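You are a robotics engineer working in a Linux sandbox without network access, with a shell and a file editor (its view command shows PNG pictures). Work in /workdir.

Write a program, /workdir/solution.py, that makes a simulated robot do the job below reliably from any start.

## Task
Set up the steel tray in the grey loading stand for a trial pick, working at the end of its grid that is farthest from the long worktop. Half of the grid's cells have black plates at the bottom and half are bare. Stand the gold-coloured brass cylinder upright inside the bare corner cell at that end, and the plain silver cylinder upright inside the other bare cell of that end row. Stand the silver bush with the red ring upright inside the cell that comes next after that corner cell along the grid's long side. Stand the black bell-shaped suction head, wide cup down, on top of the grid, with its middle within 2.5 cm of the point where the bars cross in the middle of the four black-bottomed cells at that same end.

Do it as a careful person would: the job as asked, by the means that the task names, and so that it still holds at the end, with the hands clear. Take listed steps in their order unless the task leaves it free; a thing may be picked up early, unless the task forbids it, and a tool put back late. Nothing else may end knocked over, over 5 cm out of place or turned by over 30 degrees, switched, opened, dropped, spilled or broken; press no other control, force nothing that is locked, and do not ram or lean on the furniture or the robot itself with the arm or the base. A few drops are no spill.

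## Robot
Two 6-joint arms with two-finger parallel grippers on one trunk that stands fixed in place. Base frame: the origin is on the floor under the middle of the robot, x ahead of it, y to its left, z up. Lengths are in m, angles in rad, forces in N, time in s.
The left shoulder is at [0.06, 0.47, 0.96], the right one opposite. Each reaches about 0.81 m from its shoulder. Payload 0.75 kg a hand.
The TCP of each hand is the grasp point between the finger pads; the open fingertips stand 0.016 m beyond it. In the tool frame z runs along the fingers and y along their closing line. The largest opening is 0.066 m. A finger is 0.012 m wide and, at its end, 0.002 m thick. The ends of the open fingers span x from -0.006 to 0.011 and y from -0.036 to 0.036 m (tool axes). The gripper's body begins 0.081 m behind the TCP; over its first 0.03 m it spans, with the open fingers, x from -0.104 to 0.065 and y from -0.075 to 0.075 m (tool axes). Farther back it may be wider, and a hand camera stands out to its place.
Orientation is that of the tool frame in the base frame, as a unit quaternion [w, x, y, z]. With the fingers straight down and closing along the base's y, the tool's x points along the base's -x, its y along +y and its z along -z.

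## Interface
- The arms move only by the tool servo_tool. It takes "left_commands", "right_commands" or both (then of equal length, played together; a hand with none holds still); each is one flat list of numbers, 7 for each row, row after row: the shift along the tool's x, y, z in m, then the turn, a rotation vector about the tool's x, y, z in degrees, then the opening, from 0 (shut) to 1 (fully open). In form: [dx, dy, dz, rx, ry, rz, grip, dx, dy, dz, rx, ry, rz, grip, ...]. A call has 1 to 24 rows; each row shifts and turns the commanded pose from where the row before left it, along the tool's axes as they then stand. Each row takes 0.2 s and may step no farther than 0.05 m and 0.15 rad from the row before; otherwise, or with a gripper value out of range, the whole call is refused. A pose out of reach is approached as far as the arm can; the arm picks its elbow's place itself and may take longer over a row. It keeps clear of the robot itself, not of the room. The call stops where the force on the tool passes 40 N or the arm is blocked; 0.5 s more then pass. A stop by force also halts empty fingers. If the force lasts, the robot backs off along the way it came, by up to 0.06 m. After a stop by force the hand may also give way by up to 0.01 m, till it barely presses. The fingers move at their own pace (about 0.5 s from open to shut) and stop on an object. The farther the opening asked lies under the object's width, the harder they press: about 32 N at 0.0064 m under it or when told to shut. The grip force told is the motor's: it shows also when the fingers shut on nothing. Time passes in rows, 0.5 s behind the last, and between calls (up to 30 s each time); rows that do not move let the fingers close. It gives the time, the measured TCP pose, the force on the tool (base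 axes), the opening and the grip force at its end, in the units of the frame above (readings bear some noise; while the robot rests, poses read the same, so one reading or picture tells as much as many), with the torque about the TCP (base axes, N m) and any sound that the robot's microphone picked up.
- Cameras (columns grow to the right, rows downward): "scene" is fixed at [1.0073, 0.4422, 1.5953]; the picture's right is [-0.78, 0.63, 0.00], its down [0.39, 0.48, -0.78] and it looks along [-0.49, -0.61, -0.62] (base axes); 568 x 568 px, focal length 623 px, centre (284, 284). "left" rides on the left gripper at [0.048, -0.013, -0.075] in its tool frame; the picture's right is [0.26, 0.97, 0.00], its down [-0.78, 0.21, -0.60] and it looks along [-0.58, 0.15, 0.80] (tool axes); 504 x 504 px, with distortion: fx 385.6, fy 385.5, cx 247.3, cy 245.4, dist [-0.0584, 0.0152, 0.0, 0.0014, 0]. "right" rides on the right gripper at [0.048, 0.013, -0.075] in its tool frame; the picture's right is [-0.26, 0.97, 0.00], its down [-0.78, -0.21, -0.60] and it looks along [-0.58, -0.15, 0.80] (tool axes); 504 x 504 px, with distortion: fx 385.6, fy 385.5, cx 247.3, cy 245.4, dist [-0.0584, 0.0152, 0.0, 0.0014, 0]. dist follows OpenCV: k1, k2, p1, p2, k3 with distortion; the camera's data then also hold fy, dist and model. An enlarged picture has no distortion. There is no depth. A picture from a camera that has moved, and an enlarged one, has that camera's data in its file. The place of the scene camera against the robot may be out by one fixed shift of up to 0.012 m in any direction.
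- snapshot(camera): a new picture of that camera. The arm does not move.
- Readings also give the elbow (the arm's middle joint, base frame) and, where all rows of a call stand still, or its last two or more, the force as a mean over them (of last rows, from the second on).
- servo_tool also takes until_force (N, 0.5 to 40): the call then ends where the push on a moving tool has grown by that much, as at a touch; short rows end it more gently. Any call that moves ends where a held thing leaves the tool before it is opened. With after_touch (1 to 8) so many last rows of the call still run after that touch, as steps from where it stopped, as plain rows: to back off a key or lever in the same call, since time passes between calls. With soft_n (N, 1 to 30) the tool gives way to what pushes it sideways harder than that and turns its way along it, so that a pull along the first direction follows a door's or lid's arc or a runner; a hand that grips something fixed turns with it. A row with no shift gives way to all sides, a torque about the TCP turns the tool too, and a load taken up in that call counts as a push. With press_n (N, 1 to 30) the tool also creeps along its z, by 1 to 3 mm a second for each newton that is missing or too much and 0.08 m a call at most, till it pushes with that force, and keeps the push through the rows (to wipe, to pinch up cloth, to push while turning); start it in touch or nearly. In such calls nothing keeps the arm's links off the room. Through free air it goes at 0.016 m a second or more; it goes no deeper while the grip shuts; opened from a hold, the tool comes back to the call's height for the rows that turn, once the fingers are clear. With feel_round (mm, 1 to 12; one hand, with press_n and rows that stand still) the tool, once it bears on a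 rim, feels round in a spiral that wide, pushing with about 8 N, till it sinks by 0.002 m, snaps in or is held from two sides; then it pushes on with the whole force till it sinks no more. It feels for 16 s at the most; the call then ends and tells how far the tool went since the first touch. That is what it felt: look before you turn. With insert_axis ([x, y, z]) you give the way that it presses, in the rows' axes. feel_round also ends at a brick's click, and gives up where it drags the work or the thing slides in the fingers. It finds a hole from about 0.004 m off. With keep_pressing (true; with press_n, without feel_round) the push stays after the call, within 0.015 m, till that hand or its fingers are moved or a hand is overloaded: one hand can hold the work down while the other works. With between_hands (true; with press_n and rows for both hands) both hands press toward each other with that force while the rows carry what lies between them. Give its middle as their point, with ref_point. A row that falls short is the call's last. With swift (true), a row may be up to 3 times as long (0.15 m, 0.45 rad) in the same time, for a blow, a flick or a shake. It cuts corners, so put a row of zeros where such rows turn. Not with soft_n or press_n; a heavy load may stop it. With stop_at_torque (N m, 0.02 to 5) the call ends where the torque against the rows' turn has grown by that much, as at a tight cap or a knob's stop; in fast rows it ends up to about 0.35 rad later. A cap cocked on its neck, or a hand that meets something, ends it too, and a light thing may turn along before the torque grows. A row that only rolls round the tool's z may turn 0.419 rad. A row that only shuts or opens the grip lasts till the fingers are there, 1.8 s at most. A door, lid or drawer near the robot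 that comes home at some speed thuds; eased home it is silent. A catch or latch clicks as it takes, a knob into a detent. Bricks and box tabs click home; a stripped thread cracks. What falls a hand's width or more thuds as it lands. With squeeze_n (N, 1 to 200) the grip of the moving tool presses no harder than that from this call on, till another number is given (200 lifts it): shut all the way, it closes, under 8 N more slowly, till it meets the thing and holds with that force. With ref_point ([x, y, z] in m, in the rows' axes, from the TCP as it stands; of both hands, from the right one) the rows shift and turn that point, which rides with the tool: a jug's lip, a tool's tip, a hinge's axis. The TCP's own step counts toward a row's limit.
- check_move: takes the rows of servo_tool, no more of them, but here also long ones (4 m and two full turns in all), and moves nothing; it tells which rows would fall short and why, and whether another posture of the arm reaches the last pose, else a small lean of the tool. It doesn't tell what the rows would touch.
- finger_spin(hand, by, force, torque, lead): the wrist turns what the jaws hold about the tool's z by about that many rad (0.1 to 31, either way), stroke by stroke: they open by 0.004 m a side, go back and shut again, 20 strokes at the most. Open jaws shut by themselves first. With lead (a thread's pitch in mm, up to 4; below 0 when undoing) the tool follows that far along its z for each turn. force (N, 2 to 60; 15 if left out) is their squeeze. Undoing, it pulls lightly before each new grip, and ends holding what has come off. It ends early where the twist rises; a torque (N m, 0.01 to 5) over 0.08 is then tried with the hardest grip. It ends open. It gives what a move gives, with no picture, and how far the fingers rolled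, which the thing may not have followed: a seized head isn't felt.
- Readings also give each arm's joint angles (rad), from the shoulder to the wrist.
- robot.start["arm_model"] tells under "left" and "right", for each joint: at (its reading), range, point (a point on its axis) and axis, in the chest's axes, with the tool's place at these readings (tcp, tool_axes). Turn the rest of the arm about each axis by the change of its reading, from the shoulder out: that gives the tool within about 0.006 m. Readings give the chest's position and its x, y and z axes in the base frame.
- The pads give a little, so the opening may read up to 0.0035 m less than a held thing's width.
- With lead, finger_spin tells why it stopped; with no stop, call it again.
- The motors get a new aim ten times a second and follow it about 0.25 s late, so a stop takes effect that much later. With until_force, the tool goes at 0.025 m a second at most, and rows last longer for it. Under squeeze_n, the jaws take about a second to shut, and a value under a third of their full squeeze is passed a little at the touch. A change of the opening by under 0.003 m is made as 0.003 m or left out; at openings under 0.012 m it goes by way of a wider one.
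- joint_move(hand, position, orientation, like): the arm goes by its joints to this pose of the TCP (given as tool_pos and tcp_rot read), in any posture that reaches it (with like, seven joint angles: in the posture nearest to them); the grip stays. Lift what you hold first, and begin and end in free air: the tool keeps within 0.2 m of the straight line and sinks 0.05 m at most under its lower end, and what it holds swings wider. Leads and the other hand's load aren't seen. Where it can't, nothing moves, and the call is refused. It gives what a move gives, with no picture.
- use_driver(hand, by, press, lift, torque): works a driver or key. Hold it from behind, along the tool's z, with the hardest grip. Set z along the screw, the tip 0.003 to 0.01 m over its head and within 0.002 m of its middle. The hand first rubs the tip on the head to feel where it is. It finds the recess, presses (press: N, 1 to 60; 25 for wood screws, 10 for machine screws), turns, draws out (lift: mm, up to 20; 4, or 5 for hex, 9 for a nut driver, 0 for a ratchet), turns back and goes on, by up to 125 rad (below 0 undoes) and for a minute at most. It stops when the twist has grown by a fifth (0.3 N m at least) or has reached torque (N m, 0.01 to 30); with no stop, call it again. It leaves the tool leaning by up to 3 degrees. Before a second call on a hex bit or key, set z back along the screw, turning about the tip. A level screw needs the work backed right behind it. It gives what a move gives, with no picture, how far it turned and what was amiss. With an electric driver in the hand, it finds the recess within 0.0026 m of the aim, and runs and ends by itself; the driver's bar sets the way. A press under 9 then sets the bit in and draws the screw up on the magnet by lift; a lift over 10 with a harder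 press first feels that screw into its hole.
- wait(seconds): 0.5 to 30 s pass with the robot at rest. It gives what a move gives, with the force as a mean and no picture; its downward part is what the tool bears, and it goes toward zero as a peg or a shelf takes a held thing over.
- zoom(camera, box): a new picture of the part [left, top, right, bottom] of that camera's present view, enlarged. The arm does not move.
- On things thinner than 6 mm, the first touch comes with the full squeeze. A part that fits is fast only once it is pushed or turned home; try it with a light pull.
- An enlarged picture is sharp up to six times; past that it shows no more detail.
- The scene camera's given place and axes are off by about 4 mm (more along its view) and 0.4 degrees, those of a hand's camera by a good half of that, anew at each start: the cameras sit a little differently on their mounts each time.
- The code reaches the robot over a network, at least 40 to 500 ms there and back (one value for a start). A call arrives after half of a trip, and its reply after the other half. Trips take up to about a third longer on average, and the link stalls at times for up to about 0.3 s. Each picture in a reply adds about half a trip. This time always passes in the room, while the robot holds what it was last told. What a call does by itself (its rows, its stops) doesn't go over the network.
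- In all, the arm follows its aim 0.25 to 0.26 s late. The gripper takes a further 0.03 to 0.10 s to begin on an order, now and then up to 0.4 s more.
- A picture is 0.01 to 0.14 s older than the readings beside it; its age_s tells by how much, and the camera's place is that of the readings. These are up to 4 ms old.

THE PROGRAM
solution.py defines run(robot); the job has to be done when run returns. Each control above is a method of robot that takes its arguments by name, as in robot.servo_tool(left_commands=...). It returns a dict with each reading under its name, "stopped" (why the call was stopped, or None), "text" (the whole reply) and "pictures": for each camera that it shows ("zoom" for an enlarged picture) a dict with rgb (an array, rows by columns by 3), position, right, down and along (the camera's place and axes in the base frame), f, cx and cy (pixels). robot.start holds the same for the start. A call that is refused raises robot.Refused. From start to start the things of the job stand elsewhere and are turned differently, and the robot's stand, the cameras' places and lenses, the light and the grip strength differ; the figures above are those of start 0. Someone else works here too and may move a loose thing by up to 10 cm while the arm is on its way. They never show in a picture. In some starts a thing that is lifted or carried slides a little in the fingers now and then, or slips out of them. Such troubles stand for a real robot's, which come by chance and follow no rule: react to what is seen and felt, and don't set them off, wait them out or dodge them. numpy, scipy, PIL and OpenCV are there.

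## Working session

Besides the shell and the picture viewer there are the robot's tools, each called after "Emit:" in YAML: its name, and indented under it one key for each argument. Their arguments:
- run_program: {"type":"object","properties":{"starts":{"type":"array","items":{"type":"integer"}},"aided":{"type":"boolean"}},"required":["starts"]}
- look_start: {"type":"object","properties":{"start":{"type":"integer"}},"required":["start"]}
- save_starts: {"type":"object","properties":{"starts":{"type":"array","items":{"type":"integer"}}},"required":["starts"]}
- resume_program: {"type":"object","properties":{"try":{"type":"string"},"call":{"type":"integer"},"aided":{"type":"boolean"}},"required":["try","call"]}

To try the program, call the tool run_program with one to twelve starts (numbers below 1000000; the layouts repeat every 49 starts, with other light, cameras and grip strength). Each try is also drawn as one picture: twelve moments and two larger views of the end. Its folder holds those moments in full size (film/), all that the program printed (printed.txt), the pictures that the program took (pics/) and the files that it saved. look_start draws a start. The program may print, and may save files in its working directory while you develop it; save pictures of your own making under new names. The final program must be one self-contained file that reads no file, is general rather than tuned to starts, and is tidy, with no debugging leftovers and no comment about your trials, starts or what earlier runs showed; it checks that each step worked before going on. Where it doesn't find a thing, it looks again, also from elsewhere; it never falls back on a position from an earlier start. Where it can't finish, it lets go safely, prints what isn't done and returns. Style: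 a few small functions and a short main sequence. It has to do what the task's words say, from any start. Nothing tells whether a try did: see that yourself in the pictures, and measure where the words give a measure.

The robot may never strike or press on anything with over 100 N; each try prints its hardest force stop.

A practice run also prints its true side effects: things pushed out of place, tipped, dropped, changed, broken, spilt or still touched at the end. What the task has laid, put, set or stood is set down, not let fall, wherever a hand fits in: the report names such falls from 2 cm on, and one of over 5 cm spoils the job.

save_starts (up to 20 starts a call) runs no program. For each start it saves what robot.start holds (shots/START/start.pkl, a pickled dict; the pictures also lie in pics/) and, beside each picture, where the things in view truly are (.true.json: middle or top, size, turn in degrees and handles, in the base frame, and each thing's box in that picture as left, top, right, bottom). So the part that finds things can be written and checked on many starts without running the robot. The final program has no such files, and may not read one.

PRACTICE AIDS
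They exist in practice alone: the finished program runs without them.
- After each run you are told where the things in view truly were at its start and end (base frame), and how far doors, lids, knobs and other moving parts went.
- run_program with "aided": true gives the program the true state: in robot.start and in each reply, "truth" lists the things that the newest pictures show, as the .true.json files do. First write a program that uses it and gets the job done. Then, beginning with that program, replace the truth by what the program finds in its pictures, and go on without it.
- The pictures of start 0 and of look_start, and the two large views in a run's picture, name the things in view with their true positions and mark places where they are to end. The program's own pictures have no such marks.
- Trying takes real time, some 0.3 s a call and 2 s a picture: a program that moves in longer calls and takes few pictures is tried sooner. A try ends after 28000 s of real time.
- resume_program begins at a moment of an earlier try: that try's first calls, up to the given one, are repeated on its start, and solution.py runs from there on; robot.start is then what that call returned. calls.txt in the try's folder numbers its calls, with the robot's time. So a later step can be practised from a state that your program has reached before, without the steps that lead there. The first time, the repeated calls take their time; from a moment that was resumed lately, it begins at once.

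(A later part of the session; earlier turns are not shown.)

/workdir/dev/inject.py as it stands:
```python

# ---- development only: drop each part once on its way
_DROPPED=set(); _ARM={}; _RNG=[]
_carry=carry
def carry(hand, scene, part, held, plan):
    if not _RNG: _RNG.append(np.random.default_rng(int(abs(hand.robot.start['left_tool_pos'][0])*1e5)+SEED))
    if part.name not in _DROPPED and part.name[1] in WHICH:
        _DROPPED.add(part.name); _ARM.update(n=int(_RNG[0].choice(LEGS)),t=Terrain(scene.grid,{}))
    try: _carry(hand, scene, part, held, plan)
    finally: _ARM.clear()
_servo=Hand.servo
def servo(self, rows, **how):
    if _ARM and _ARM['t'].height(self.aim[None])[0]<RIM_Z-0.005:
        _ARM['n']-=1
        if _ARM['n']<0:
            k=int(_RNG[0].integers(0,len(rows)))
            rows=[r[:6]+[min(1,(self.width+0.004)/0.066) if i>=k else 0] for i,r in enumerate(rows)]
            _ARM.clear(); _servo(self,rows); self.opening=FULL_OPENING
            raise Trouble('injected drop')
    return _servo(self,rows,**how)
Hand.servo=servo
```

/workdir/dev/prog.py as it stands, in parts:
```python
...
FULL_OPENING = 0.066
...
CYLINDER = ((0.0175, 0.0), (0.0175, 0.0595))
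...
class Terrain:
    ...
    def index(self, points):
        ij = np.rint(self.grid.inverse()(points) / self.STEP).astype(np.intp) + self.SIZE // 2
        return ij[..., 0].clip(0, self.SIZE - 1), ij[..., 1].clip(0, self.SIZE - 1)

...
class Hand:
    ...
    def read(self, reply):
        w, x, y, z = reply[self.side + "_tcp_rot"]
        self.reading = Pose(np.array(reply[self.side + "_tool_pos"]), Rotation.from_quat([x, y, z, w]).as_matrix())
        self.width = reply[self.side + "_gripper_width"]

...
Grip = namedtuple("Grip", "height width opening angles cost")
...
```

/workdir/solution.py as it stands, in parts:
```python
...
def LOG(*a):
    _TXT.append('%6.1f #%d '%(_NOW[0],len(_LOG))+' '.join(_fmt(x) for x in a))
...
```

```bash
cd /workdir && sed -n 700,1100p dev/prog.py; cat dev/build.sh; cat dev/p4.py
```

```text
        view.camera = self.pose @ self.mount_error @ self.mount
        return True

    def hover(self, point, back=0.09, height=0.15):
        """Looks at a point from above and behind."""
        spot = level(point) - back * self.outward(point) + UP * (max(point[2] - 0.03, GRID_Z) + height)
        self.move(spot + UP * 0.025, self.posture(spot + UP * 0.03), FULL_OPENING)
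        self.move(spot)
        return self.look()


# ---------------------------------------------------------------- looking with the hands

def survey(hand, scene):
    """Looks at the grid with the empty hand, to learn how far its readings are off."""
    goal = scene.goal(next(part for part in PARTS if part.side == hand.side))
    for back, height in ((0.09, 0.15), (0.13, 0.18), (0.06, 0.13)):
        if not hand.surveyed:
            view = hand.hover(goal.p, back, height)
            hand.surveyed = hand.find_fingers(view) and hand.find_grid(view, scene.grid, 0.01)
    if not hand.surveyed:
        raise Trouble("the hand's camera did not find the grid")


def along_the_rim(hand, scene, part):
    """Looks for a part along the hand's side of the rim."""
    survey(hand, scene)
    places = scene.rim_places()
    for x, y in ((-0.38, 0.02), (-0.38, 0.2), (-0.22, 0.27), (-0.04, 0.27)):
        middle = scene.grid(np.array([x, np.copysign(y, hand.shoulder[1]), 0.05]))
        view = hand.hover(middle, 0.16, 0.17)
        near = places[np.linalg.norm(places - middle, axis=1) < 0.13]
        yield surest(recognise(view, part, guess, (0.005, 0.005, 0.003)) for guess in spot(view, part, near))
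    hand.park()


def find_parts(hands, scene, parts):
    """Looks for these parts anew, and gives those that were seen."""
    scene.refresh()
    searches = scene.where_it_was, scene.on_the_rim, scene.where_it_changed, scene.toppled_there
    by_hand = [lambda part: along_the_rim(hands[part.side], scene, part)]
    seen = [part for part in parts if scene.find(part, searches) or scene.find(part, by_hand)]
    if seen == parts:
        scene.before = scene.whole
    return seen


def examine(hand, scene, part):
    """Measures a part that is not standing on the rim from close by."""
    view = hand.hover(scene.poses[part](MIDDLE), 0.1, 0.12)
    hand.find_grid(view, scene.grid, 0.005)
    scene.find(part, [lambda _: [recognise_fallen(view, part, scene.poses[part](MIDDLE))]])


def sight(hand, part, guess, doubt):
    """The part's pose as the hand's camera sees it."""
    pose, match = fit_part(hand.look(), part, guess, doubt)
    LOG('sight', part.name, pose(MIDDLE) - guess(MIDDLE), np.degrees(np.cross(guess.axis, pose.axis)).round(1), match)
    if match < MATCH:
        raise Trouble("it is not where it was expected")
    return pose


# ---------------------------------------------------------------- planning a move

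# A grip: the height on the part at which the pads lie, the fingers' opening before it, and the angles between the
# fingers and the part's downward direction that it allows. A plan takes a part from `start` to `target` in one grip.
Grip = namedtuple("Grip", "height width opening angles cost")
Plan = namedtuple("Plan", "cost grip angle start pick_axes target place_axes")


def grips(part):
    foot, top = 2 * part.profile[0][0], 2 * part.profile[-1][0]
    from_above, from_below = np.radians(np.arange(-94, 95, 2)), np.radians(np.arange(90, 271, 4))
    return (Grip(part.grip, top, min(top + 0.02, FULL_OPENING), from_above, 0.0),
            Grip(part.grip + 0.005, top, top + 0.009, from_above, 0.6), Grip(0.008, foot, foot + 0.01, from_below, 0.0))


def easiest_postures(hand, terrain, grip, opening, middle, frame, tilts):
    """For each of the grip's angles, the cheapest way round to hold a part there: cost, tool's axes, part's axis."""
    angles, headings = lattice(np.arange(len(tilts)), np.radians(np.arange(0, 360, 10))).T
    angles = angles.astype(int)
    R = frame @ tool_axes(headings, tilts[angles])
    axis = -(R * np.c_[np.sin(grip.angles), 0 * tilts, np.cos(grip.angles)][angles, None]).sum(-1)
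    p = middle + (grip.height - MIDDLE[2]) * axis - R @ PAD
    cost = np.max([hand.effort(p + d, R) for d in (0, UP * 0.035, 0.06 * R @ BACK + UP * 0.02)], 0)
    free = cost < IMPOSSIBLE
    solid = gripper_solid(opening) @ R[free].transpose(0, 2, 1) + p[free, None]
    swept = np.hstack([solid + d * R[free, None] @ BACK for d in (0, 0.012, 0.025, 0.05)])
    gap = terrain.gap(swept)
    cost[free] += 60 * np.maximum(0.003 - gap, 0) + IMPOSSIBLE * (gap < -0.003) + 25 * terrain.crowding(swept)
    cost += 3 * np.abs(axis @ hand.outward(middle))
    best = cost.reshape(len(tilts), -1).argmin(1) + np.arange(len(tilts)) * 36
    return cost[best], R[best], axis[best]


def best_plan(hand, terrain, part, pose, feet, lying, limit):
    """The cheapest way to take the part and to stand it, or lay it, on one of these places."""
    plans = []
    for grip in grips(part):
        taking, pick_axes, _ = easiest_postures(hand, terrain, grip, grip.opening, pose(MIDDLE), pose.R, grip.angles)
        tilts = grip.angles - lying * np.sign(np.sin(grip.angles)) * np.pi / 2
        for foot in feet if taking.min() < IMPOSSIBLE else ():
            middle = foot + (UP * part.profile[0][0] if lying else MIDDLE)
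            putting, place_axes, axis = easiest_postures(hand, terrain, grip, grip.width + 0.006, middle, np.eye(3), tilts)
            total = taking + putting + IMPOSSIBLE * (putting > limit) + grip.cost + 2 * np.linalg.norm(middle - pose.p)
            k = total.argmin()
            plans.append(Plan(total[k], grip, grip.angles[k], pose, pick_axes[k], posed(middle, axis[k]), place_axes[k]))
    return min(plans, key=lambda plan: plan.cost, default=None)


def plan_move(hand, owner, scene, part):
    """Plans to put the part in its place; failing that, to stand it or lay it on the rim within its owner's reach."""
    terrain, pose = scene.terrain(without=part), scene.poses[part]
    line = [(-0.385, y) for y in np.arange(-0.24, 0.25, 0.06)] + list(lattice(np.arange(-0.34, -0.1, 0.05), (-0.27, 0.27)))
    rim = scene.grid(np.c_[line, [RIM_Z - GRID_Z] * len(line)])
    rim = rim[(np.abs(owner.distance(rim) - 0.48) < 0.12) & (terrain.height(rim, 0.03) + terrain.height(rim, 0.06) < 2 * RIM_Z + 0.01)]
    for feet, lying, limit in (([scene.goal(part).p], False, 1.2), (rim, False, 6), (rim, True, 6))[hand is not owner:]:
        plan = best_plan(hand, terrain, part, pose, feet, lying, limit)
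        if plan and plan.cost < IMPOSSIBLE:
            LOG('plan', plan.cost, plan.grip.height, np.degrees(plan.angle), 'pick', plan.pick_axes[:, 2].round(2), plan.pick_axes[:, 0].round(2), 'to', plan.target.p, plan.target.axis.round(2), plan.place_axes[:, 2].round(2))
            return plan
    raise Trouble("the fingers cannot get at it")


def plan_route(hand, scene, terrain, part, start, end):
    """Places some 5 cm apart, on a way that keeps off the stand's open corners and the other parts."""
    def sampled(corners):
        legs = [np.linspace(a, b, int(np.linalg.norm(b - a) / 0.005) + 2)[1:] for a, b in zip(corners, corners[1:])]
        return np.vstack([corners[0], *legs])

    def cost(points):
        x, y, _ = scene.grid.inverse()(points).T
        near_hole = np.clip(1 - (x + 0.285 - 0.55 * (np.abs(y) - 0.07)) / 0.08, 0, 1)
        near_hole *= (x > RIM_X - 0.025) & (np.abs(y) > 0.07) & (np.abs(y) < RIM_Y + 0.025)
        blocked = terrain.height(points, part.profile[0][0] + 0.012) > RIM_Z + 0.005
        ground = terrain.height(points)
        hard_to_reach = 2 * (ground < DECK_Z) + (ground < RIM_Z) * np.clip(100 * (hand.distance(points) - 0.6), 0, 6)
        return (1 + 6 * near_hole + 15 * blocked + hard_to_reach).sum()

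    gates = scene.grid(np.array([(x, np.copysign(y, hand.shoulder[1]), 0) for x, y in GATES]))
    vias = [via for n in range(3) for via in itertools.permutations(gates, n)]
    points = min((sampled(level(np.array([start, *via, end]))) for via in vias), key=cost)
    return points[np.linspace(0, len(points) - 1, max(len(points) // 11, 1) + 2).astype(int)]


# ---------------------------------------------------------------- the steps of a move

def pick(hand, part, plan):
    """Takes the part, and gives its pose in the tool's frame."""
    pose, R, hold = plan.start, plan.pick_axes, UP * plan.grip.height
    hand.move(pose(hold) + R @ (0.07 * BACK - PAD) + UP * 0.06, R, plan.grip.opening)
    hand.move(pose(hold) + R @ (0.045 * BACK - PAD), R, step=0.02)
    pose = sight(hand, part, pose, 0.01)
    R = align(plan.start.axis, pose.axis) @ R
    for _ in range(4):
        hand.shift(pose(hold) + R @ (0.022 * BACK - PAD) - hand.pose.p, R=R, step=0.015)
        before, pose = pose, sight(hand, part, pose, 0.004)
        if np.linalg.norm(pose(hold) - before(hold)) < 0.006:
            break
    for allowed in (0.0015, 0.0015, 0.0015, 0.003, 0.003, 0.004, 0.004):
        miss = pose(hold) - hand.pose(PAD)
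        if np.linalg.norm(miss) > allowed:
            hand.shift(miss, step=0.01)
    LOG('miss', pose(hold) - hand.pose(PAD))
    hand.grip(0)
    if abs(hand.width - plan.grip.width) > 0.006:
        raise Trouble("the fingers did not close on it")
    held = hand.pose.inverse() @ sight(hand, part, pose, 0.004)
    LOG('held', held(hold) - PAD, hand.width)
    if np.linalg.norm(held(hold) - PAD) > 0.008:
        raise Trouble("the grip is askew")
    return held


def draw_out(hand, scene, part, held):
    """Rights a part that is down in a cell, and works it up through the cell's middle. The grid must stay down."""
    hand.find_grid(hand.look(), scene.grid, 0.01, [(hand.pose @ held)(part_solid(part, 0.005))])
    pose, top = hand.pose @ held, hand.reading.p[2] + 0.028
    local = scene.grid.inverse()(pose(MIDDLE))
    middle = scene.grid(np.r_[(local[:2] // PITCH + 0.5) * PITCH, local[2]])
    for attempt in range(6):
        held = line_up(hand, scene, part, held, posed(middle, UP * np.sign(pose.axis[2])))
        LOG('drawn', hand.pose(held(MIDDLE)) - middle)
        if hand.pose(held(MIDDLE))[2] > middle[2] + 0.0235:
            return
        for angle in np.arange(12) * 2.0:
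            wiggle = 0.001 * attempt * np.array([np.cos(angle), np.sin(angle), 0])
            rise = min(top - hand.reading.p[2], 0.005)
            hand.shift(level(middle + wiggle - hand.pose(held(MIDDLE))) + UP * rise, step=0.005)
            LOG('centre', hand.pose(held(MIDDLE)) - middle)
    raise Trouble("it is caught under the bars")


def lift(hand, part, held):
    """Lifts the part off the ground, sees that it comes along, and gives its pose in the tool's frame."""
    hand.rise(hand.pose.p[2] + 0.018)
    now = hand.pose.inverse() @ sight(hand, part, hand.pose @ held, 0.008)
    if np.linalg.norm(now(MIDDLE) - held(MIDDLE)) > 0.007:
        raise Trouble("it slides in the fingers")
    return now


def carry(hand, scene, part, held, plan):
    """Brings the part over its target, low above the stand, and turns it on the way as it is to be set down."""
    terrain = scene.terrain(without=part)
    route = plan_route(hand, scene, terrain, part, hand.pose(held(MIDDLE)), plan.target(MIDDLE))
    tilt = np.clip(plan.angle, EASY_TILT, 2 * EASY_TILT)
    turns = [hand.pose.R, *[hand.posture(place + UP * (RIM_Z + 0.075), tilt, STRETCH - 0.03) for place in route[1:-1]],
             align(plan.place_axes @ held.axis, plan.target.axis) @ plan.place_axes]
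    stops = [Pose(place - level(R @ held(MIDDLE)), R) for place, R in zip(route, turns)]
    solid = np.vstack([held(part_solid(part, 0.005)), gripper_solid(hand.width)])

    def safe_height(a, b):
        spin = spin_between(a.R, b.R)
        swept = np.vstack([Pose(a.p + t * (b.p - a.p), a.R @ turn(t * spin))(solid) for t in np.linspace(0, 1, 12)])
        return 0.02 + 0.012 * max(np.linalg.norm(spin) - 0.3, 0) - terrain.gap(swept, 0.012)

    legs = [safe_height(a, b) for a, b in zip(stops, stops[1:])]
    hand.rise(legs[0])
    for stop, height in zip(stops[1:], np.maximum(legs, [*legs[1:], 0])):
        by = stop.p + UP * height - hand.pose.p
        # Friction holds the arm well below its aim while it rises or draws in, and lets go when it reaches outward.
        sag = hand.aim[2] - hand.pose.p[2]
        reaching = by @ hand.outward(stop.p) > 0.005 and by[2] < 0.01
        coming_sag = min(sag, 0.01) if reaching else max(sag, 0.036 * hand.distance(stop.p))
        hand.shift(by + UP * (coming_sag - sag), R=stop.R, step=0.016)
        LOG('carry', hand.pose.p - stop.p - UP * height, stop.p + UP * height, hand.pose.p[2] - hand.aim[2])


def line_up(hand, scene, part, held, target):
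    """Measures how the part now sits in the fingers and where the hand is, and turns the part as its target asks."""
    view = hand.look()
    pose, match = fit_part(view, part, hand.pose @ held, 0.01)
    LOG('inhand', (hand.pose.inverse() @ pose)(MIDDLE) - held(MIDDLE), np.degrees(np.cross(pose.axis, (hand.pose @ held).axis)).round(1), match)
    if match < MATCH:
        raise Trouble("it is not seen in the fingers")
    held = hand.pose.inverse() @ pose
    hand.find_grid(view, scene.grid, 0.005, [pose(part_solid(part, 0.005))])
    axis = hand.pose.R @ held.axis
    LOG('lean', np.degrees(np.cross(axis, target.axis)).round(1))
    if axis @ target.axis < np.cos(0.05):
        hand.shift(UP * 0.005, R=align(axis, target.axis) @ hand.command.R @ hand.twist)
    return held


def set_down(hand, scene, part, held, target):
    """Lowers the part onto its target till it rests there, and lets go."""
    start = hand.pose.p[2]
    for _ in range(3):
        held = line_up(hand, scene, part, held, target)
        drop = hand.pose(held(MIDDLE))[2] - target(MIDDLE)[2]
        for height in np.arange(0.005, drop - 0.003, 0.012)[::-1]:
            miss = target(MIDDLE) + UP * height - hand.pose(held(MIDDLE))
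            if miss[2] < -0.03:
                break
            hand.shift(miss, step=0.008)
            LOG('down', hand.pose(held(MIDDLE)) - target(MIDDLE), height, hand.pose.p[2] - hand.aim[2])
        else:
            hand.touch_down(10)
        if hand.pose(held(MIDDLE))[2] < target(MIDDLE)[2] + 0.022:
            return let_go(hand)
        hand.rise(start)
    raise Trouble("something is in its way")


def let_go(hand):
    hand.grip(hand.width + 0.009)
    hand.rise(hand.pose.p[2] + 0.035)


def deliver(hand, scene, part, held, plan):
    """Carries the part to its target and sets it down; after a hitch it starts anew, if the part is still held."""
    for tries_left in (2, 1, 0):
        try:
            carry(hand, scene, part, held, plan)
            return set_down(hand, scene, part, held, plan.target)
        except Trouble as trouble:
            LOG('TROUBLE (held?)', str(trouble), hand.width)
            if not tries_left or hand.opening > 0 or abs(hand.width - plan.grip.width) > 0.004:
                raise


def move_part(hands, scene, part):
    """Takes the part one move nearer to its place; tells whether it has been set down there."""
    owner, pose = hands[part.side], scene.poses[part]
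    hand = min(hands.values(), key=lambda h: min(h.distance(pose.p), 1) * (h is not owner or h.distance(pose.p) > 0.72))
    survey(hand, scene)
    if pose.axis[2] < 0.99 or pose.p[2] < RIM_Z - 0.005:
        examine(hand, scene, part)
    plan = plan_move(hand, owner, scene, part)
    held = pick(hand, part, plan)
    scene.refresh()
    for other in [other for other in scene.poses if other is not part and not scene.in_place(other)]:
        scene.find(other, [scene.where_it_was, scene.on_the_rim])
    if plan.start(MIDDLE)[2] < GRID_Z + 0.001:
        draw_out(hand, scene, part, held)
    deliver(hand, scene, part, lift(hand, part, held), plan)
    scene.poses[part] = plan.target
    hand.park()
    return scene.in_place(part)


def back_off(hand):
    """Sets down whatever the hand still holds, and parks it."""
    for _ in range(3):
        try:
            if hand.opening == 0:
                hand.grip(0)
                if hand.width > 0.015:
                    hand.touch_down(35)
                hand.grip(hand.width + 0.009 if hand.width > 0.015 else FULL_OPENING)
            return hand.park()
        except (Trouble, hand.robot.Refused):
            continue


def work(hands, scene):
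    """Checks all parts and moves the first that is not in its place, over and over. Gives those that are done."""
    done, tries, wanted = set(), Counter(), list(PARTS)
    for _ in range(len(PARTS) * TRIES):
        try:
            seen = find_parts(hands, scene, wanted)
            done = {part for part in done.intersection(seen) if scene.in_place(part)}
            part = next((part for part in wanted if part not in done), None)
            if not part:
                break
            tries[part] += 1 if part in seen else TRIES // 3
            if tries[part] >= TRIES:
                wanted.remove(part)
            elif part in seen and move_part(hands, scene, part):
                done.add(part)
        except (Trouble, scene.robot.Refused) as trouble:
            LOG('TROUBLE', str(trouble))
            for hand in hands.values():
                back_off(hand)
    return done


def run(robot):
    hands = {side: Hand(robot, side) for side in ("left", "right")}
    for hand in hands.values():
        back_off(hand)
    try:
        done = work(hands, Scene(robot))
    except Trouble as trouble:
        print("Stopped:", trouble)
        done = set()
    for part in PARTS:
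        if part not in done:
            print("Not done: the", part.name, "is not in its place")
cd /workdir
if [ -n "$1" ]; then (cat dev/prog.py; echo "WHICH='$1'; SEED=${2:-0}; LEGS=${3:-[0,0,0,1,1,2]}"; cat dev/inject.py dev/wrap.py) > solution.py
else cat dev/prog.py dev/wrap.py > solution.py; fi
from p1 import *
# random lying cylinders/bushes on the deck and grid near the routes: share with a plan
rng=np.random.default_rng(5); N=36
base=prog.grips
def more(part):
    foot, top = 2 * part.profile[0][0], 2 * part.profile[-1][0]
    anyway=np.radians(np.arange(0,360,6))
    return base(part)+tuple(Grip(h,foot,foot+0.008,anyway,0.8) for h in (0.006,0.03,0.054)) if part.profile==CYLINDER else base(part)
prog.grips=[base,more][int(sys.argv[1])]
out=''
t0=time.time()
for n in range(N):
    hands,sc=setup([47,3,26][n%3]); p=PARTS[1]; h=hands['right']
    sc.poses[PARTS[0]]=sc.goal(PARTS[0])
    T=Terrain(sc.grid,{})
    while 1:
        a=rng.uniform(0,2*np.pi); axis=np.array([np.cos(a),np.sin(a),0]); m=sc.grid(np.array([rng.uniform(-.2,-.04),rng.uniform(-.19,-.15),0]))
        if n==0: m=np.array([.661,-.183,0]); axis=unit(np.array([.9,.43,0]))
        m[2]=.8475; pose=posed(m,axis); g=T.gap(pose(part_solid(p,.002)))
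        if g>-.003 or n==0: break
    sc.poses[p]=pose
    try: pl=plan_move(h,h,sc,p); r='h%d g%d c%.1f %s'%(pl.grip.height*1000,np.degrees(pl.angle),pl.cost,'GOAL' if pl.target.p[2]<.8 else 'stand' if pl.target.axis[2]>.9 else 'lie')
    except Trouble: r='NONE'
    out+='r%.2f a%4d %s\n'%(h.distance(m),np.degrees(np.arctan2(np.cross(h.outward(m),axis)[2],h.outward(m)@axis)),r)
print(out,time.time()-t0)
```

```bash
cd /workdir && cp dev/prog.py dev/prog_v4.py && python - <<'E'
s=open('dev/prog.py').read()
old=s[s.index("    return (Grip(part.grip, top, min("):s.index("def easiest_postures")]
new='''    yield Grip(part.grip, top, min(top + 0.02, FULL_OPENING), from_above, 0.0)
    yield Grip(part.grip + 0.005, top, top + 0.009, from_above, 0.6)
    yield Grip(0.008, foot, foot + 0.01, from_below, 0.0)
    if part.profile == CYLINDER:
        yield Grip(0.054, top, top + 0.008, from_below, 0.8)


'''
s=s.replace(old,new)
open('dev/prog.py','w').write(s)
E
cd dev && (python p4.py 0 | tail -40 | awk '{print $NF}' | sort | uniq -c; python p1.py 0 | tail -12); cd .. && sh dev/build.sh && cat dev/wrap.py dev/summ.py dev/ev.sh dev/lg.sh
```

```text
      1 80.05532026290894
     17 lie
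     19 stand
26 |  r0.39 g22 c0.5 y-3 > y1 |  r0.50 g29 c0.8 y4 > y-2 |  r0.41 g32 c0.9 y3 > y-4 |  r0.43 g32 c0.8 y1 > y-1 1.7
28 |  r0.41 g22 c0.5 y0 > y1 |  r0.60 g28 c0.8 y0 > y-2 |  r0.47 g32 c0.8 y4 > y-4 |  r0.48 g32 c0.8 y4 > y-1 1.5
30 |  r0.30 g22 c0.7 y0 > y1 |  r0.62 g28 c0.9 y3 > y-2 |  r0.43 g32 c0.8 y0 > y-4 |  r0.54 g32 c0.8 y1 > y-1 1.4
32 |  r0.35 g22 c0.6 y-2 > y1 |  r0.62 g28 c0.8 y0 > y-2 |  r0.53 g32 c0.7 y-4 > y-4 |  r0.46 g32 c0.8 y3 > y-1 1.4
34 |  r0.36 g22 c0.5 y0 > y1 |  r0.66 g38 c1.3 y-4 > y-2 |  r0.46 g32 c0.8 y0 > y-4 |  r0.47 g32 c0.8 y-4 > y-1 1.5
36 |  r0.35 g28 c0.9 y-2 > y4 |  r0.63 g40 c1.3 y0 > y0 |  r0.51 g44 c1.5 y-11 > y-2 |  r0.46 g44 c1.5 y17 > y-4 1.3
38 |  r0.40 g22 c0.5 y1 > y1 |  r0.63 g29 c0.9 y4 > y-2 |  r0.59 g32 c0.7 y-2 > y-4 |  r0.48 g32 c0.8 y-4 > y-1 1.2
40 |  r0.28 g22 c0.7 y0 > y-4 |  r0.57 g22 c0.6 y-2 > y0 |  r0.37 g24 c0.7 y4 > y0 |  r0.55 g42 c1.2 y-3 > y1 1.7
42 |  r0.34 g22 c0.6 y3 > y-4 |  r0.57 g22 c0.5 y3 > y0 |  r0.45 g24 c0.5 y1 > y0 |  r0.57 g42 c1.2 y-3 > y1 1.7
44 |  r0.38 g22 c0.5 y0 > y1 |  r0.64 g32 c1.0 y3 > y-2 |  r0.48 g32 c0.8 y-1 > y-4 |  r0.55 g32 c0.8 y4 > y-1 1.4
46 |  r0.36 g22 c0.6 y1 > y1 |  r0.64 g32 c0.9 y2 > y-2 |  r0.38 g32 c0.9 y0 > y-4 |  r0.44 g32 c0.8 y0 > y-1 1.7
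48 |  r0.39 g22 c0.5 y2 > y1 |  r0.63 g29 c0.8 y1 > y-2 |  r0.48 g32 c0.8 y-1 > y-4 |  r0.46 g32 c0.8 y-3 > y-1 1.5


# ---- development wrapper (not part of the final program)
import pickle as _pk, time as _time, traceback as _tb
_LOG=[]; _TXT=[]; _T={}; _NOW=[0.0]
def _fmt(a):
    if isinstance(a,np.ndarray): return str((a*1000).round(1) if np.abs(a).max()<0.09 else a.round(3))
    if isinstance(a,(float,np.floating)): return '%.4g'%a
    return str(a)
def LOG(*a):
    _TXT.append('%6.1f #%d '%(_NOW[0],len(_LOG))+' '.join(_fmt(x) for x in a))
class _Proxy:
    def __init__(s,r):
        s._r=r; s.Refused=r.Refused; s.start=s._note('start',{},r.start)
    def _note(s,n,k,rep):
        _NOW[0]=rep.get('time',_NOW[0])
        for t in rep.get('truth',[]) or []:
            o=_T.get(t['name'])
            if o and 'centre' in t and t['name'] in ('steel cell grid','brass blank','aluminium blank','red-ringed short bush','suction head') and np.abs(np.subtract(o['centre'],t['centre'])).max()>0.0015: LOG('   truth',t['name'][:9],t['centre'],t.get('tilt'))
            _T[t['name']]=t
        if rep.get('stopped'): LOG('STOP',rep['stopped'])
        _LOG.append((n,k,{a:({c:{x:y for x,y in p.items() if x!='rgb'} for c,p in b.items()} if a=='pictures' else b) for a,b in rep.items() if a!='text'},dict(_T)))
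        return {a:b for a,b in rep.items() if a!='truth'}
    def __getattr__(s,n):
        f=getattr(s._r,n)
        return lambda **k: s._note(n,k,f(**k))
_run=run
def run(robot):
    try: _run(_Proxy(robot))
    except Exception: _TXT.append(_tb.format_exc()); raise
    finally:
        _pk.dump(_LOG,open('log.pkl','wb')); open('log.txt','w').write('\n'.join(_TXT)+'\n')
import sys,glob,pickle,re,numpy as np
G={'brass blank':(-.166,-.096,.825),'aluminium blank':(-.166,-.031,.825),'red-ringed short bush':(-.099,-.096,.824),'suction head':(-.133,.069,.870)}
for d in sorted(sum((glob.glob('/workdir/runs/%s_*'%a) for a in sys.argv[1:]),[]),key=lambda s:(s.split('/')[-1][:3],int(s.split('start')[-1]))):
    try: L=pickle.load(open(d+'/log.pkl','rb'))
    except Exception as e: print(d,e); continue
    T=L[-1][3]; out=d.split('/')[-1]
    if 'steel cell grid' in T:
        g=np.array(T['steel cell grid']['centre'])*[1,1,0]
        for n,o in G.items():
            if n in T: out+=' %s t%s'%(((np.array(T[n]['centre'])-g-o)*1000).round().astype(int),T[n].get('tilt'))
    print(out)
    for l in open(d+'/log.txt'):
        if re.search('TROUBLE|STOP|Traceback|Error',l): print('    ',l.strip()[:130])
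grep "TROUBLE\|STOP\|plan\|truth" /workdir/runs/$1/log.txt | grep -v "held?" | awk '/truth/{k=$4; l[k]=$0; p=1; next} {if(p){for(k in l) print l[k]; delete l; p=0}; print} END{for(k in l) print l[k]}' | sed 's/; the commanded.*//; s/  */ /g' | cut -c1-150 | awk '{s=$0; sub(/^ *[0-9.]+ #[0-9]+ /,"",s); if(s!=last) print; last=s}'
grep -v "touch\|down\|carry\|recognise\|change" /workdir/runs/$1/log.txt | cut -c1-170 | awk '/truth/{l=$0; next} {if(l!=""){print l; l=""}; print} END{print l}'
```

Emit:
run_program:
  starts: [3,8,17,36,5,19,47,35]
  aided: true

```text
start 3: the program ran to its end; ended at 383 s after 296 calls; force stops 0; side effects: none; picture: runs/025_start3/film.png
truly, at the start (base frame, m): red-ringed short bush middle [0.5, -0.239, 0.889], turned -87.0 degrees; second outer open grid cell top [0.649, -0.098, 0.795], turned 90.0 degrees; aluminium blank middle [0.573, -0.281, 0.89], turned -129.0 degrees; first inner open grid cell top [0.582, -0.033, 0.795], turned 90.0 degrees; brass blank middle [0.433, -0.262, 0.89], turned 25.0 degrees; first outer open grid cell top [0.582, -0.098, 0.795], turned 90.0 degrees; suction head middle [0.519, 0.257, 0.89], turned 4.0 degrees; steel cell grid middle [0.748, -0.002, 0.817], turned 90.0 degrees; vent button middle [0.519, 0.257, 0.922], slid to -0.0 (shut 0.0, open 0.003)
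truly, at the end (base frame, m): red-ringed short bush middle [0.65, -0.099, 0.824], turned -98.0 degrees; second outer open grid cell top [0.649, -0.098, 0.795], turned 90.0 degrees; aluminium blank middle [0.584, -0.034, 0.825], turned -98.0 degrees; first inner open grid cell top [0.582, -0.033, 0.795], turned 90.0 degrees; brass blank middle [0.584, -0.098, 0.825], turned -39.0 degrees; first outer open grid cell top [0.582, -0.098, 0.795], turned 90.0 degrees; suction head middle [0.615, 0.063, 0.87], turned -30.0 degrees; steel cell grid middle [0.747, -0.002, 0.817], turned 90.0 degrees
truly, parts that move: vent button slides from 0 (shut) to 3 (open) mm: -0 at the start, -0 to -0 on the way, -0 at the end; sliding carrier plate slides from 0 (shut) to 240 (open) mm: 0 at the start, 0 to 0 on the way, 0 at the end

start 8: the program ran to its end; ended at 296 s after 198 calls; force stops 0; side effects: none; picture: runs/025_start8/film.png
truly, at the start (base frame, m): red-ringed short bush middle [0.506, -0.277, 0.889], turned -166.0 degrees; second outer open grid cell top [0.649, -0.098, 0.795], turned 90.0 degrees; aluminium blank middle [0.592, -0.279, 0.89], turned 145.0 degrees; brass blank middle [0.366, -0.221, 0.89], turned -16.0 degrees; suction head middle [0.551, 0.279, 0.89], turned 166.0 degrees; steel cell grid middle [0.748, -0.002, 0.817], turned 90.0 degrees; vent button middle [0.551, 0.279, 0.922], slid to -0.0 (shut 0.0, open 0.003)
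truly, at the end (base frame, m): red-ringed short bush middle [0.65, -0.097, 0.824], turned -143.0 degrees; second outer open grid cell top [0.649, -0.098, 0.795], turned 90.0 degrees; aluminium blank middle [0.583, -0.032, 0.825], turned 165.0 degrees; first inner open grid cell top [0.582, -0.033, 0.795], turned 90.0 degrees; brass blank middle [0.581, -0.096, 0.825], turned -19.0 degrees; first outer open grid cell top [0.582, -0.098, 0.795], turned 90.0 degrees; suction head middle [0.616, 0.063, 0.87], turned 167.0 degrees; steel cell grid middle [0.749, -0.002, 0.817], turned 90.0 degrees
truly, parts that move: vent button slides from 0 (shut) to 3 (open) mm: -0 at the start, -0 to -0 on the way, -0 at the end; sliding carrier plate slides from 0 (shut) to 240 (open) mm: 0 at the start, 0 to 0 on the way, 0 at the end

start 17: the program ran to its end; ended at 232 s after 190 calls; force stops 0; side effects: none; picture: runs/025_start17/film.png
truly, at the start (base frame, m): red-ringed short bush middle [0.506, -0.275, 0.889], turned 92.0 degrees; second outer open grid cell top [0.649, -0.098, 0.795], turned 90.0 degrees; aluminium blank middle [0.559, -0.24, 0.89], turned 72.0 degrees; first inner open grid cell top [0.582, -0.033, 0.795], turned 90.0 degrees; brass blank middle [0.405, -0.274, 0.89], turned -134.0 degrees; first outer open grid cell top [0.582, -0.098, 0.795], turned 90.0 degrees; suction head middle [0.537, 0.284, 0.89], turned 65.0 degrees; steel cell grid middle [0.748, -0.001, 0.817], turned 90.0 degrees; vent button middle [0.537, 0.284, 0.922], slid to -0.0 (shut 0.0, open 0.003)
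truly, at the end (base frame, m): red-ringed short bush middle [0.649, -0.092, 0.824], turned 95.0 degrees; second outer open grid cell top [0.649, -0.098, 0.795], turned 90.0 degrees; aluminium blank middle [0.585, -0.024, 0.825], turned 70.0 degrees; brass blank middle [0.583, -0.095, 0.825], turned -148.0 degrees; first outer open grid cell top [0.582, -0.098, 0.795], turned 90.0 degrees; suction head middle [0.616, 0.065, 0.87], turned 67.0 degrees; steel cell grid middle [0.747, 0.0, 0.817], turned 90.0 degrees
truly, parts that move: vent button slides from 0 (shut) to 3 (open) mm: -0 at the start, -0 to -0 on the way, -0 at the end; sliding carrier plate slides from 0 (shut) to 240 (open) mm: 0 at the start, 0 to 0 on the way, 0 at the end

start 36: the program ran to its end; ended at 241 s after 184 calls; force stops 0; side effects: none; picture: runs/025_start36/film.png
truly, at the start (base frame, m): red-ringed short bush middle [0.537, -0.281, 0.889], turned -150.0 degrees; second outer open grid cell top [0.649, -0.098, 0.795], turned 90.0 degrees; aluminium blank middle [0.654, -0.258, 0.89], turned -95.0 degrees; brass blank middle [0.351, -0.282, 0.89], turned -173.0 degrees; suction head middle [0.472, 0.256, 0.89], turned -70.0 degrees; steel cell grid middle [0.748, -0.001, 0.817], turned 90.0 degrees; vent button middle [0.472, 0.256, 0.922], slid to -0.0 (shut 0.0, open 0.003)
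truly, at the end (base frame, m): red-ringed short bush middle [0.65, -0.094, 0.824], turned -130.0 degrees; aluminium blank middle [0.584, -0.029, 0.825], turned -75.0 degrees; brass blank middle [0.583, -0.095, 0.825], turned -173.0 degrees; suction head middle [0.618, 0.064, 0.87], turned -60.0 degrees; steel cell grid middle [0.747, 0.0, 0.817], turned 90.0 degrees
truly, parts that move: vent button slides from 0 (shut) to 3 (open) mm: -0 at the start, -0 to -0 on the way, -0 at the end; sliding carrier plate slides from 0 (shut) to 240 (open) mm: 0 at the start, 0 to 0 on the way, 0 at the end

start 5: the program ran to its end; ended at 363 s after 247 calls; force stops 0; side effects: none; picture: runs/025_start5/film.png
truly, at the start (base frame, m): red-ringed short bush middle [0.498, -0.204, 0.889], turned 114.0 degrees; second outer open grid cell top [0.599, -0.048, 0.795], turned 90.0 degrees; aluminium blank middle [0.672, -0.218, 0.89], turned -152.0 degrees; first inner open grid cell top [0.532, 0.017, 0.795], turned 90.0 degrees; brass blank middle [0.412, -0.212, 0.89], turned 7.0 degrees; first outer open grid cell top [0.532, -0.048, 0.795], turned 90.0 degrees; suction head middle [0.558, 0.336, 0.89], turned -120.0 degrees; steel cell grid middle [0.698, 0.048, 0.817], turned 90.0 degrees; vent button middle [0.558, 0.336, 0.922], slid to -0.0 (shut 0.0, open 0.003); black nest plate middle [0.599, 0.113, 0.8], turned 90.0 degrees
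truly, at the end (base frame, m): red-ringed short bush middle [0.599, -0.048, 0.824], turned -79.0 degrees; second outer open grid cell top [0.599, -0.048, 0.795], turned 90.0 degrees; aluminium blank middle [0.533, 0.016, 0.825], turned -121.0 degrees; first inner open grid cell top [0.532, 0.017, 0.795], turned 90.0 degrees; brass blank middle [0.533, -0.048, 0.825], turned 5.0 degrees; suction head middle [0.567, 0.114, 0.87], turned -141.0 degrees; steel cell grid middle [0.698, 0.048, 0.817], turned 90.0 degrees
truly, parts that move: vent button slides from 0 (shut) to 3 (open) mm: -0 at the start, -0 to -0 on the way, -0 at the end; sliding carrier plate slides from 0 (shut) to 240 (open) mm: 0 at the start, 0 to 0.2 on the way, 0.2 at the end

start 19: the program ran to its end; ended at 233 s after 195 calls; force stops 0; side effects: none; picture: runs/025_start19/film.png
truly, at the start (base frame, m): red-ringed short bush middle [0.506, -0.284, 0.889], turned 79.0 degrees; second outer open grid cell top [0.599, -0.098, 0.795], turned 90.0 degrees; aluminium blank middle [0.708, -0.277, 0.89], turned -11.0 degrees; first inner open grid cell top [0.532, -0.033, 0.795], turned 90.0 degrees; brass blank middle [0.431, -0.252, 0.89], turned 67.0 degrees; first outer open grid cell top [0.532, -0.098, 0.795], turned 90.0 degrees; suction head middle [0.489, 0.281, 0.89], turned 139.0 degrees; steel cell grid middle [0.698, -0.002, 0.817], turned 90.0 degrees; vent button middle [0.489, 0.281, 0.922], slid to -0.0 (shut 0.0, open 0.003); black nest plate middle [0.599, 0.063, 0.8], turned 90.0 degrees
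truly, at the end (base frame, m): red-ringed short bush middle [0.603, -0.102, 0.824], turned 101.0 degrees; second outer open grid cell top [0.599, -0.098, 0.795], turned 90.0 degrees; aluminium blank middle [0.538, -0.035, 0.825], turned 7.0 degrees; first inner open grid cell top [0.532, -0.033, 0.795], turned 90.0 degrees; brass blank middle [0.534, -0.099, 0.825], turned 78.0 degrees; first outer open grid cell top [0.532, -0.098, 0.795], turned 90.0 degrees; suction head middle [0.568, 0.06, 0.87], turned 128.0 degrees; steel cell grid middle [0.698, -0.003, 0.817], turned 90.0 degrees
truly, parts that move: vent button slides from 0 (shut) to 3 (open) mm: -0 at the start, -0 to -0 on the way, -0 at the end; sliding carrier plate slides from 0 (shut) to 240 (open) mm: 0 at the start, 0 to 0 on the way, 0 at the end

start 47: the program ran to its end; ended at 241 s after 197 calls; force stops 0; side effects: none; picture: runs/025_start47/film.png
truly, at the start (base frame, m): red-ringed short bush middle [0.515, -0.263, 0.889], turned 83.0 degrees; second outer open grid cell top [0.599, -0.098, 0.795], turned 90.0 degrees; aluminium blank middle [0.649, -0.259, 0.89], turned 105.0 degrees; first inner open grid cell top [0.532, -0.033, 0.795], turned 90.0 degrees; brass blank middle [0.391, -0.246, 0.89], turned 52.0 degrees; first outer open grid cell top [0.532, -0.098, 0.795], turned 90.0 degrees; suction head middle [0.517, 0.268, 0.89], turned 84.0 degrees; steel cell grid middle [0.698, -0.002, 0.817], turned 90.0 degrees; vent button middle [0.517, 0.268, 0.922], slid to -0.0 (shut 0.0, open 0.003); black nest plate middle [0.599, 0.063, 0.8], turned 90.0 degrees
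truly, at the end (base frame, m): red-ringed short bush middle [0.605, -0.094, 0.824], turned 94.0 degrees; second outer open grid cell top [0.599, -0.098, 0.795], turned 90.0 degrees; aluminium blank middle [0.532, -0.032, 0.825], turned 123.0 degrees; first inner open grid cell top [0.532, -0.033, 0.795], turned 90.0 degrees; brass blank middle [0.535, -0.095, 0.825], turned 66.0 degrees; first outer open grid cell top [0.532, -0.098, 0.795], turned 90.0 degrees; suction head middle [0.57, 0.061, 0.87], turned 67.0 degrees; steel cell grid middle [0.698, -0.001, 0.817], turned 90.0 degrees
truly, parts that move: vent button slides from 0 (shut) to 3 (open) mm: -0 at the start, -0 to -0 on the way, -0 at the end; sliding carrier plate slides from 0 (shut) to 240 (open) mm: 0 at the start, 0 to 0 on the way, 0 at the end

start 35: the program ran to its end; ended at 286 s after 218 calls; force stops 0; side effects: none; picture: runs/025_start35/film.png
truly, at the start (base frame, m): red-ringed short bush middle [0.343, -0.174, 0.889], turned 48.0 degrees; second outer open grid cell top [0.599, -0.048, 0.795], turned 90.0 degrees; aluminium blank middle [0.662, -0.231, 0.89], turned 67.0 degrees; first inner open grid cell top [0.532, 0.017, 0.795], turned 90.0 degrees; brass blank middle [0.29, -0.112, 0.89], turned 144.0 degrees; first outer open grid cell top [0.532, -0.048, 0.795], turned 90.0 degrees; suction head middle [0.4, 0.303, 0.89], turned 94.0 degrees; steel cell grid middle [0.698, 0.048, 0.817], turned 90.0 degrees; vent button middle [0.4, 0.303, 0.922], slid to -0.0 (shut 0.0, open 0.003); black nest plate middle [0.599, 0.113, 0.8], turned 90.0 degrees
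truly, at the end (base frame, m): red-ringed short bush middle [0.599, -0.045, 0.824], turned 29.0 degrees; second outer open grid cell top [0.599, -0.048, 0.795], turned 90.0 degrees; aluminium blank middle [0.533, 0.02, 0.825], turned 87.0 degrees; first inner open grid cell top [0.532, 0.017, 0.795], turned 90.0 degrees; brass blank middle [0.533, -0.046, 0.825], turned 124.0 degrees; first outer open grid cell top [0.532, -0.048, 0.795], turned 90.0 degrees; suction head middle [0.564, 0.112, 0.87], turned 83.0 degrees; steel cell grid middle [0.698, 0.048, 0.817], turned 90.0 degrees
truly, parts that move: vent button slides from 0 (shut) to 3 (open) mm: -0 at the start, -0 to -0 on the way, -0 at the end; sliding carrier plate slides from 0 (shut) to 240 (open) mm: 0 at the start, 0 to 0 on the way, 0 at the end
```

```bash
cd /workdir && python dev/summ.py 025; for s in 3 5 8; do echo == $s; sh dev/ev.sh 025_start$s; done
```

```text
025_start3 [3 0 0] t0 [ 3 -1  0] t0 [ 2 -1  0] t0 [ 1 -4  0] t0
     48.5 #37 STOP stopped in row 1 (right hand): the held thing left the tool; the commanded pose is now the measured one
     48.5 #38 TROUBLE (held?) stopped in row 1 (right hand): the held thing left the tool; the commanded pose is now the measured one 0
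     48.5 #38 TROUBLE stopped in row 1 (right hand): the held thing left the tool; the commanded pose is now the measured one
     107.9 #74 TROUBLE it slides in the fingers
     171.5 #115 STOP stopped in row 1 (right hand): the held thing left the tool; the commanded pose is now the measured one
     171.5 #116 TROUBLE (held?) stopped in row 1 (right hand): the held thing left the tool; the commanded pose is now the measured one
     171.5 #116 TROUBLE stopped in row 1 (right hand): the held thing left the tool; the commanded pose is now the measured one
025_start5 [1 0 0] t0 [ 1 -1  0] t0 [0 0 0] t0 [ 2 -3  0] t0
     147.3 #113 TROUBLE it is not where it was expected
     183.6 #142 STOP stopped in row 1 (right hand): the held thing left the tool; the commanded pose is now the measured one
     183.6 #143 TROUBLE (held?) stopped in row 1 (right hand): the held thing left the tool; the commanded pose is now the measured one
     183.6 #143 TROUBLE stopped in row 1 (right hand): the held thing left the tool; the commanded pose is now the measured one
025_start8 [-2  2  0] t0 [0 1 0] t0 [0 1 0] t0 [ 0 -4  0] t0
025_start17 [2 1 0] t0 [4 7 0] t0 [1 4 0] t0 [ 2 -4  0] t0
025_start19 [2 0 0] t0 [ 6 -1  0] t0 [ 4 -3  0] t0 [ 3 -6  0] t0
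025_start35 [1 2 0] t0 [1 3 0] t0 [0 3 0] t0 [-1 -5  0] t0
     224.0 #168 STOP stopped in row 3 (left hand): the held thing left the tool; the commanded pose is now the measured one
     224.0 #169 TROUBLE (held?) stopped in row 3 (left hand): the held thing left the tool; the commanded pose is now the measured one 
     224.0 #169 TROUBLE stopped in row 3 (left hand): the held thing left the tool; the commanded pose is now the measured one
025_start36 [2 1 0] t0 [3 2 0] t0 [2 2 0] t0 [ 4 -5  0] t0
025_start47 [3 2 0] t0 [0 0 0] t0 [6 3 0] t0 [ 5 -7  0] t0
== 3
 22.6 #17 plan 0.6778 0.05 26 pick [ 0.37 0.21 -0.91] [-0.78 -0.45 -0.42] to [ 0.582 -0.1 0.795] [ 0. -0. 1.] [ 0.34 0.28 -0.9 ]
 48.5 #37 truth brass bla [0.344, -0.146, 0.878] 90
 48.5 #37 STOP stopped in row 1 (right hand): the held thing left the tool
 48.5 #38 TROUBLE stopped in row 1 (right hand): the held thing left the tool
 84.2 #58 plan 5.313 0.055 50 pick [ 0.38 -0.56 -0.74] [ 0.16 -0.75 0.65] to [ 0.582 -0.1 0.795] [ 0. -0. 1.] [ 0.75 0.13 -0.64]
 107.9 #72 truth brass bla [0.345, -0.147, 0.888] 73
 107.9 #74 TROUBLE it slides in the fingers
 113.5 #79 truth brass bla [0.346, -0.143, 0.877] 90
 136.9 #94 plan 4.766 0.05 50 pick [ 0.27 -0.6 -0.75] [ 0.26 -0.71 0.66] to [ 0.582 -0.1 0.795] [ 0. -0. 1.] [ 0.75 0.13 -0.64]
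 171.5 #115 truth brass bla [0.361, -0.055, 0.89] 0
 171.5 #115 STOP stopped in row 1 (right hand): the held thing left the tool
 171.5 #116 TROUBLE stopped in row 1 (right hand): the held thing left the tool
 178.2 #127 plan 0.7181 0.05 26 pick [ 0.26 0.33 -0.91] [-0.59 -0.69 -0.42] to [ 0.582 -0.1 0.795] [ 0. -0. 1.] [ 0.34 0.28 -0.9 ]
 219.5 #157 truth brass bla [0.582, -0.099, 0.825] 1
 231.8 #173 plan 1.183 0.05 38 pick [ 0.6 0.1 -0.79] [-0.78 -0.14 -0.61] to [ 0.582 -0.034 0.795] [ 0. -0. 1.] [ 0.47 0.4 -0.79]
 269.1 #201 truth aluminium [0.584, -0.034, 0.825] 1
 280.1 #215 plan 1.441 0.0515 42 pick [ 0.5 0.43 -0.75] [-0.58 -0.48 -0.66] to [ 0.648 -0.1 0.795] [ 0. -0. 1.] [ 0.58 0.33 -0.74]
 317.2 #242 truth red-ringe [0.65, -0.1, 0.824] 1
 336.9 #259 plan 1.466 0.049 42 pick [ 0.65 -0.12 -0.75] [-0.74 0.12 -0.66] to [0.615 0.064 0.84 ] [ 0. -0. 1.] [ 0.51 -0.43 -0.74]
 367.7 #282 truth suction h [0.615, 0.064, 0.871] 2
== 5
 20.0 #14 plan 0.6197 0.05 24 pick [ 0.31 0.24 -0.92] [-0.7 -0.6 -0.39] to [ 0.539 -0.055 0.795] [-0. -0. 1.] [ 0.31 0.26 -0.91]
 68.8 #50 truth brass bla [0.531, -0.05, 0.826] 1
 81.8 #66 plan 1.157 0.05 38 pick [ 0.58 0.2 -0.79] [-0.74 -0.28 -0.61] to [0.538 0.01 0.795] [-0. -0. 1.] [ 0.4 0.47 -0.79]
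 125.5 #95 truth aluminium [0.531, 0.015, 0.825] 1
 138.0 #110 plan 1.026 0.0515 38 pick [ 0.53 0.29 -0.8 ] [-0.69 -0.4 -0.6 ] to [ 0.605 -0.055 0.795] [-0. -0. 1.] [ 0.53 0.31 -0.79]
 147.3 #112 truth red-ringe [0.56, -0.215, 0.889] 0
 147.3 #113 TROUBLE it is not where it was expected
 149.1 #113 truth red-ringe [0.578, -0.218, 0.889] 0
 152.4 #122 plan 1.023 0.0515 38 pick [ 0.56 0.2 -0.8 ] [-0.75 -0.28 -0.6 ] to [ 0.605 -0.055 0.795] [-0. -0. 1.] [ 0.53 0.31 -0.79]
 183.6 #142 truth red-ringe [0.51, -0.124, 0.85] 83
 183.6 #142 STOP stopped in row 1 (right hand): the held thing left the tool
 183.6 #143 TROUBLE stopped in row 1 (right hand): the held thing left the tool
 245.1 #165 plan 3.361 0.0515 48 pick [ 0.56 -0.37 -0.74] [ 0.09 -0.86 0.5 ] to [ 0.605 -0.055 0.795] [ 0. -0. 1.] [ 0.57 0.48 -0.67]
 294.6 #192 truth red-ringe [0.599, -0.048, 0.824] 1
 314.9 #209 plan 0.7545 0.049 26 pick [ 0.43 -0.17 -0.89] [-0.84 0.29 -0.46] to [0.571 0.109 0.84 ] [-0. -0. 1.] [ 0.34 -0.28 -0.9 ]
 346.1 #231 truth suction h [0.566, 0.115, 0.87] 1
== 8
 26.0 #17 plan 0.8036 0.05 28 pick [ 0.34 0.29 -0.89] [-0.69 -0.57 -0.45] to [ 0.576 -0.098 0.795] [0. 0. 1.] [ 0.36 0.3 -0.88]
 79.1 #51 truth brass bla [0.579, -0.098, 0.825] 1
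 93.5 #66 plan 1.176 0.05 38 pick [ 0.57 0.2 -0.8 ] [-0.75 -0.28 -0.6 ] to [ 0.576 -0.033 0.795] [ 0. -0. 1.] [ 0.47 0.4 -0.79]
 148.8 #99 truth aluminium [0.582, -0.033, 0.825] 1
 164.5 #115 plan 1.516 0.0515 44 pick [ 0.67 0.11 -0.73] [-0.72 -0.13 -0.68] to [ 0.642 -0.098 0.795] [-0. -0. 1.] [ 0.6 0.35 -0.72]
 212.5 #144 truth red-ringe [0.65, -0.098, 0.824] 1
 237.9 #162 plan 1.439 0.049 42 pick [ 0.57 -0.34 -0.75] [-0.65 0.37 -0.66] to [0.609 0.066 0.84 ] [ 0. -0. 1.] [ 0.58 -0.33 -0.74]
 275.2 #183 truth suction h [0.615, 0.063, 0.871] 0
```

```bash
cd /workdir && cat > dev/final.py <<'E'
import re
lines=[l for l in open('/workdir/dev/prog.py') if not l.lstrip().startswith('LOG(')]
out=[]
for i,l in enumerate(lines):
    if l.rstrip().endswith(' as trouble:') and not any('trouble' in m for m in lines[i+1:i+3]): l=l.replace(' as trouble:',':')
    out.append(l)
s=''.join(out); assert 'LOG' not in s
compile(s,'solution.py','exec')
open('/workdir/solution.py','w').write(s)
for i,l in enumerate(out,1):
    if len(l.rstrip('\n'))>120: print(i,len(l),l)
print(len(out),'lines')
E
python dev/final.py; python -m pyflakes solution.py 2>&1 | head; python - <<'E'
import ast,re
s=open('/workdir/solution.py').read(); t=ast.parse(s)
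names=[n.name for n in ast.walk(t) if isinstance(n,(ast.FunctionDef,ast.ClassDef))]
names+=[x.id for n in t.body if isinstance(n,ast.Assign) for tt in n.targets for x in ast.walk(tt) if isinstance(x,ast.Name)]
print([n for n in names if len(re.findall(r'\b'+n+r'\b',s))<2])
print(sorted(((n.end_lineno-n.lineno+1,n.name) for n in ast.walk(t) if isinstance(n,ast.FunctionDef)),reverse=True)[:12], len([n for n in ast.walk(t) if isinstance(n,ast.FunctionDef)]))
E
```

```text
799 124             putting, place_axes, axis = easiest_postures(hand, terrain, grip, grip.width + 0.006, middle, np.eye(3), tilts)

802 122             plans.append(Plan(total[k], grip, grip.angles[k], pose, pick_axes[k], posed(middle, axis[k]), place_axes[k]))

809 124     line = [(-0.385, y) for y in np.arange(-0.24, 0.25, 0.06)] + list(lattice(np.arange(-0.34, -0.1, 0.05), (-0.27, 0.27)))

811 136     rim = rim[(np.abs(owner.distance(rim) - 0.48) < 0.12) & (terrain.height(rim, 0.03) + terrain.height(rim, 0.06) < 2 * RIM_Z + 0.01)]

1034 lines
python3.13: No module named pyflakes
['__call__', '__matmul__']
[(25, 'fit'), (24, 'carry'), (23, 'pick'), (19, 'work'), (19, 'plan_route'), (19, 'grid_edges'), (18, 'spot'), (18, 'move_part'), (18, 'colour_match'), (17, 'set_down'), (17, 'part_edges'), (16, 'polish')] 109
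```

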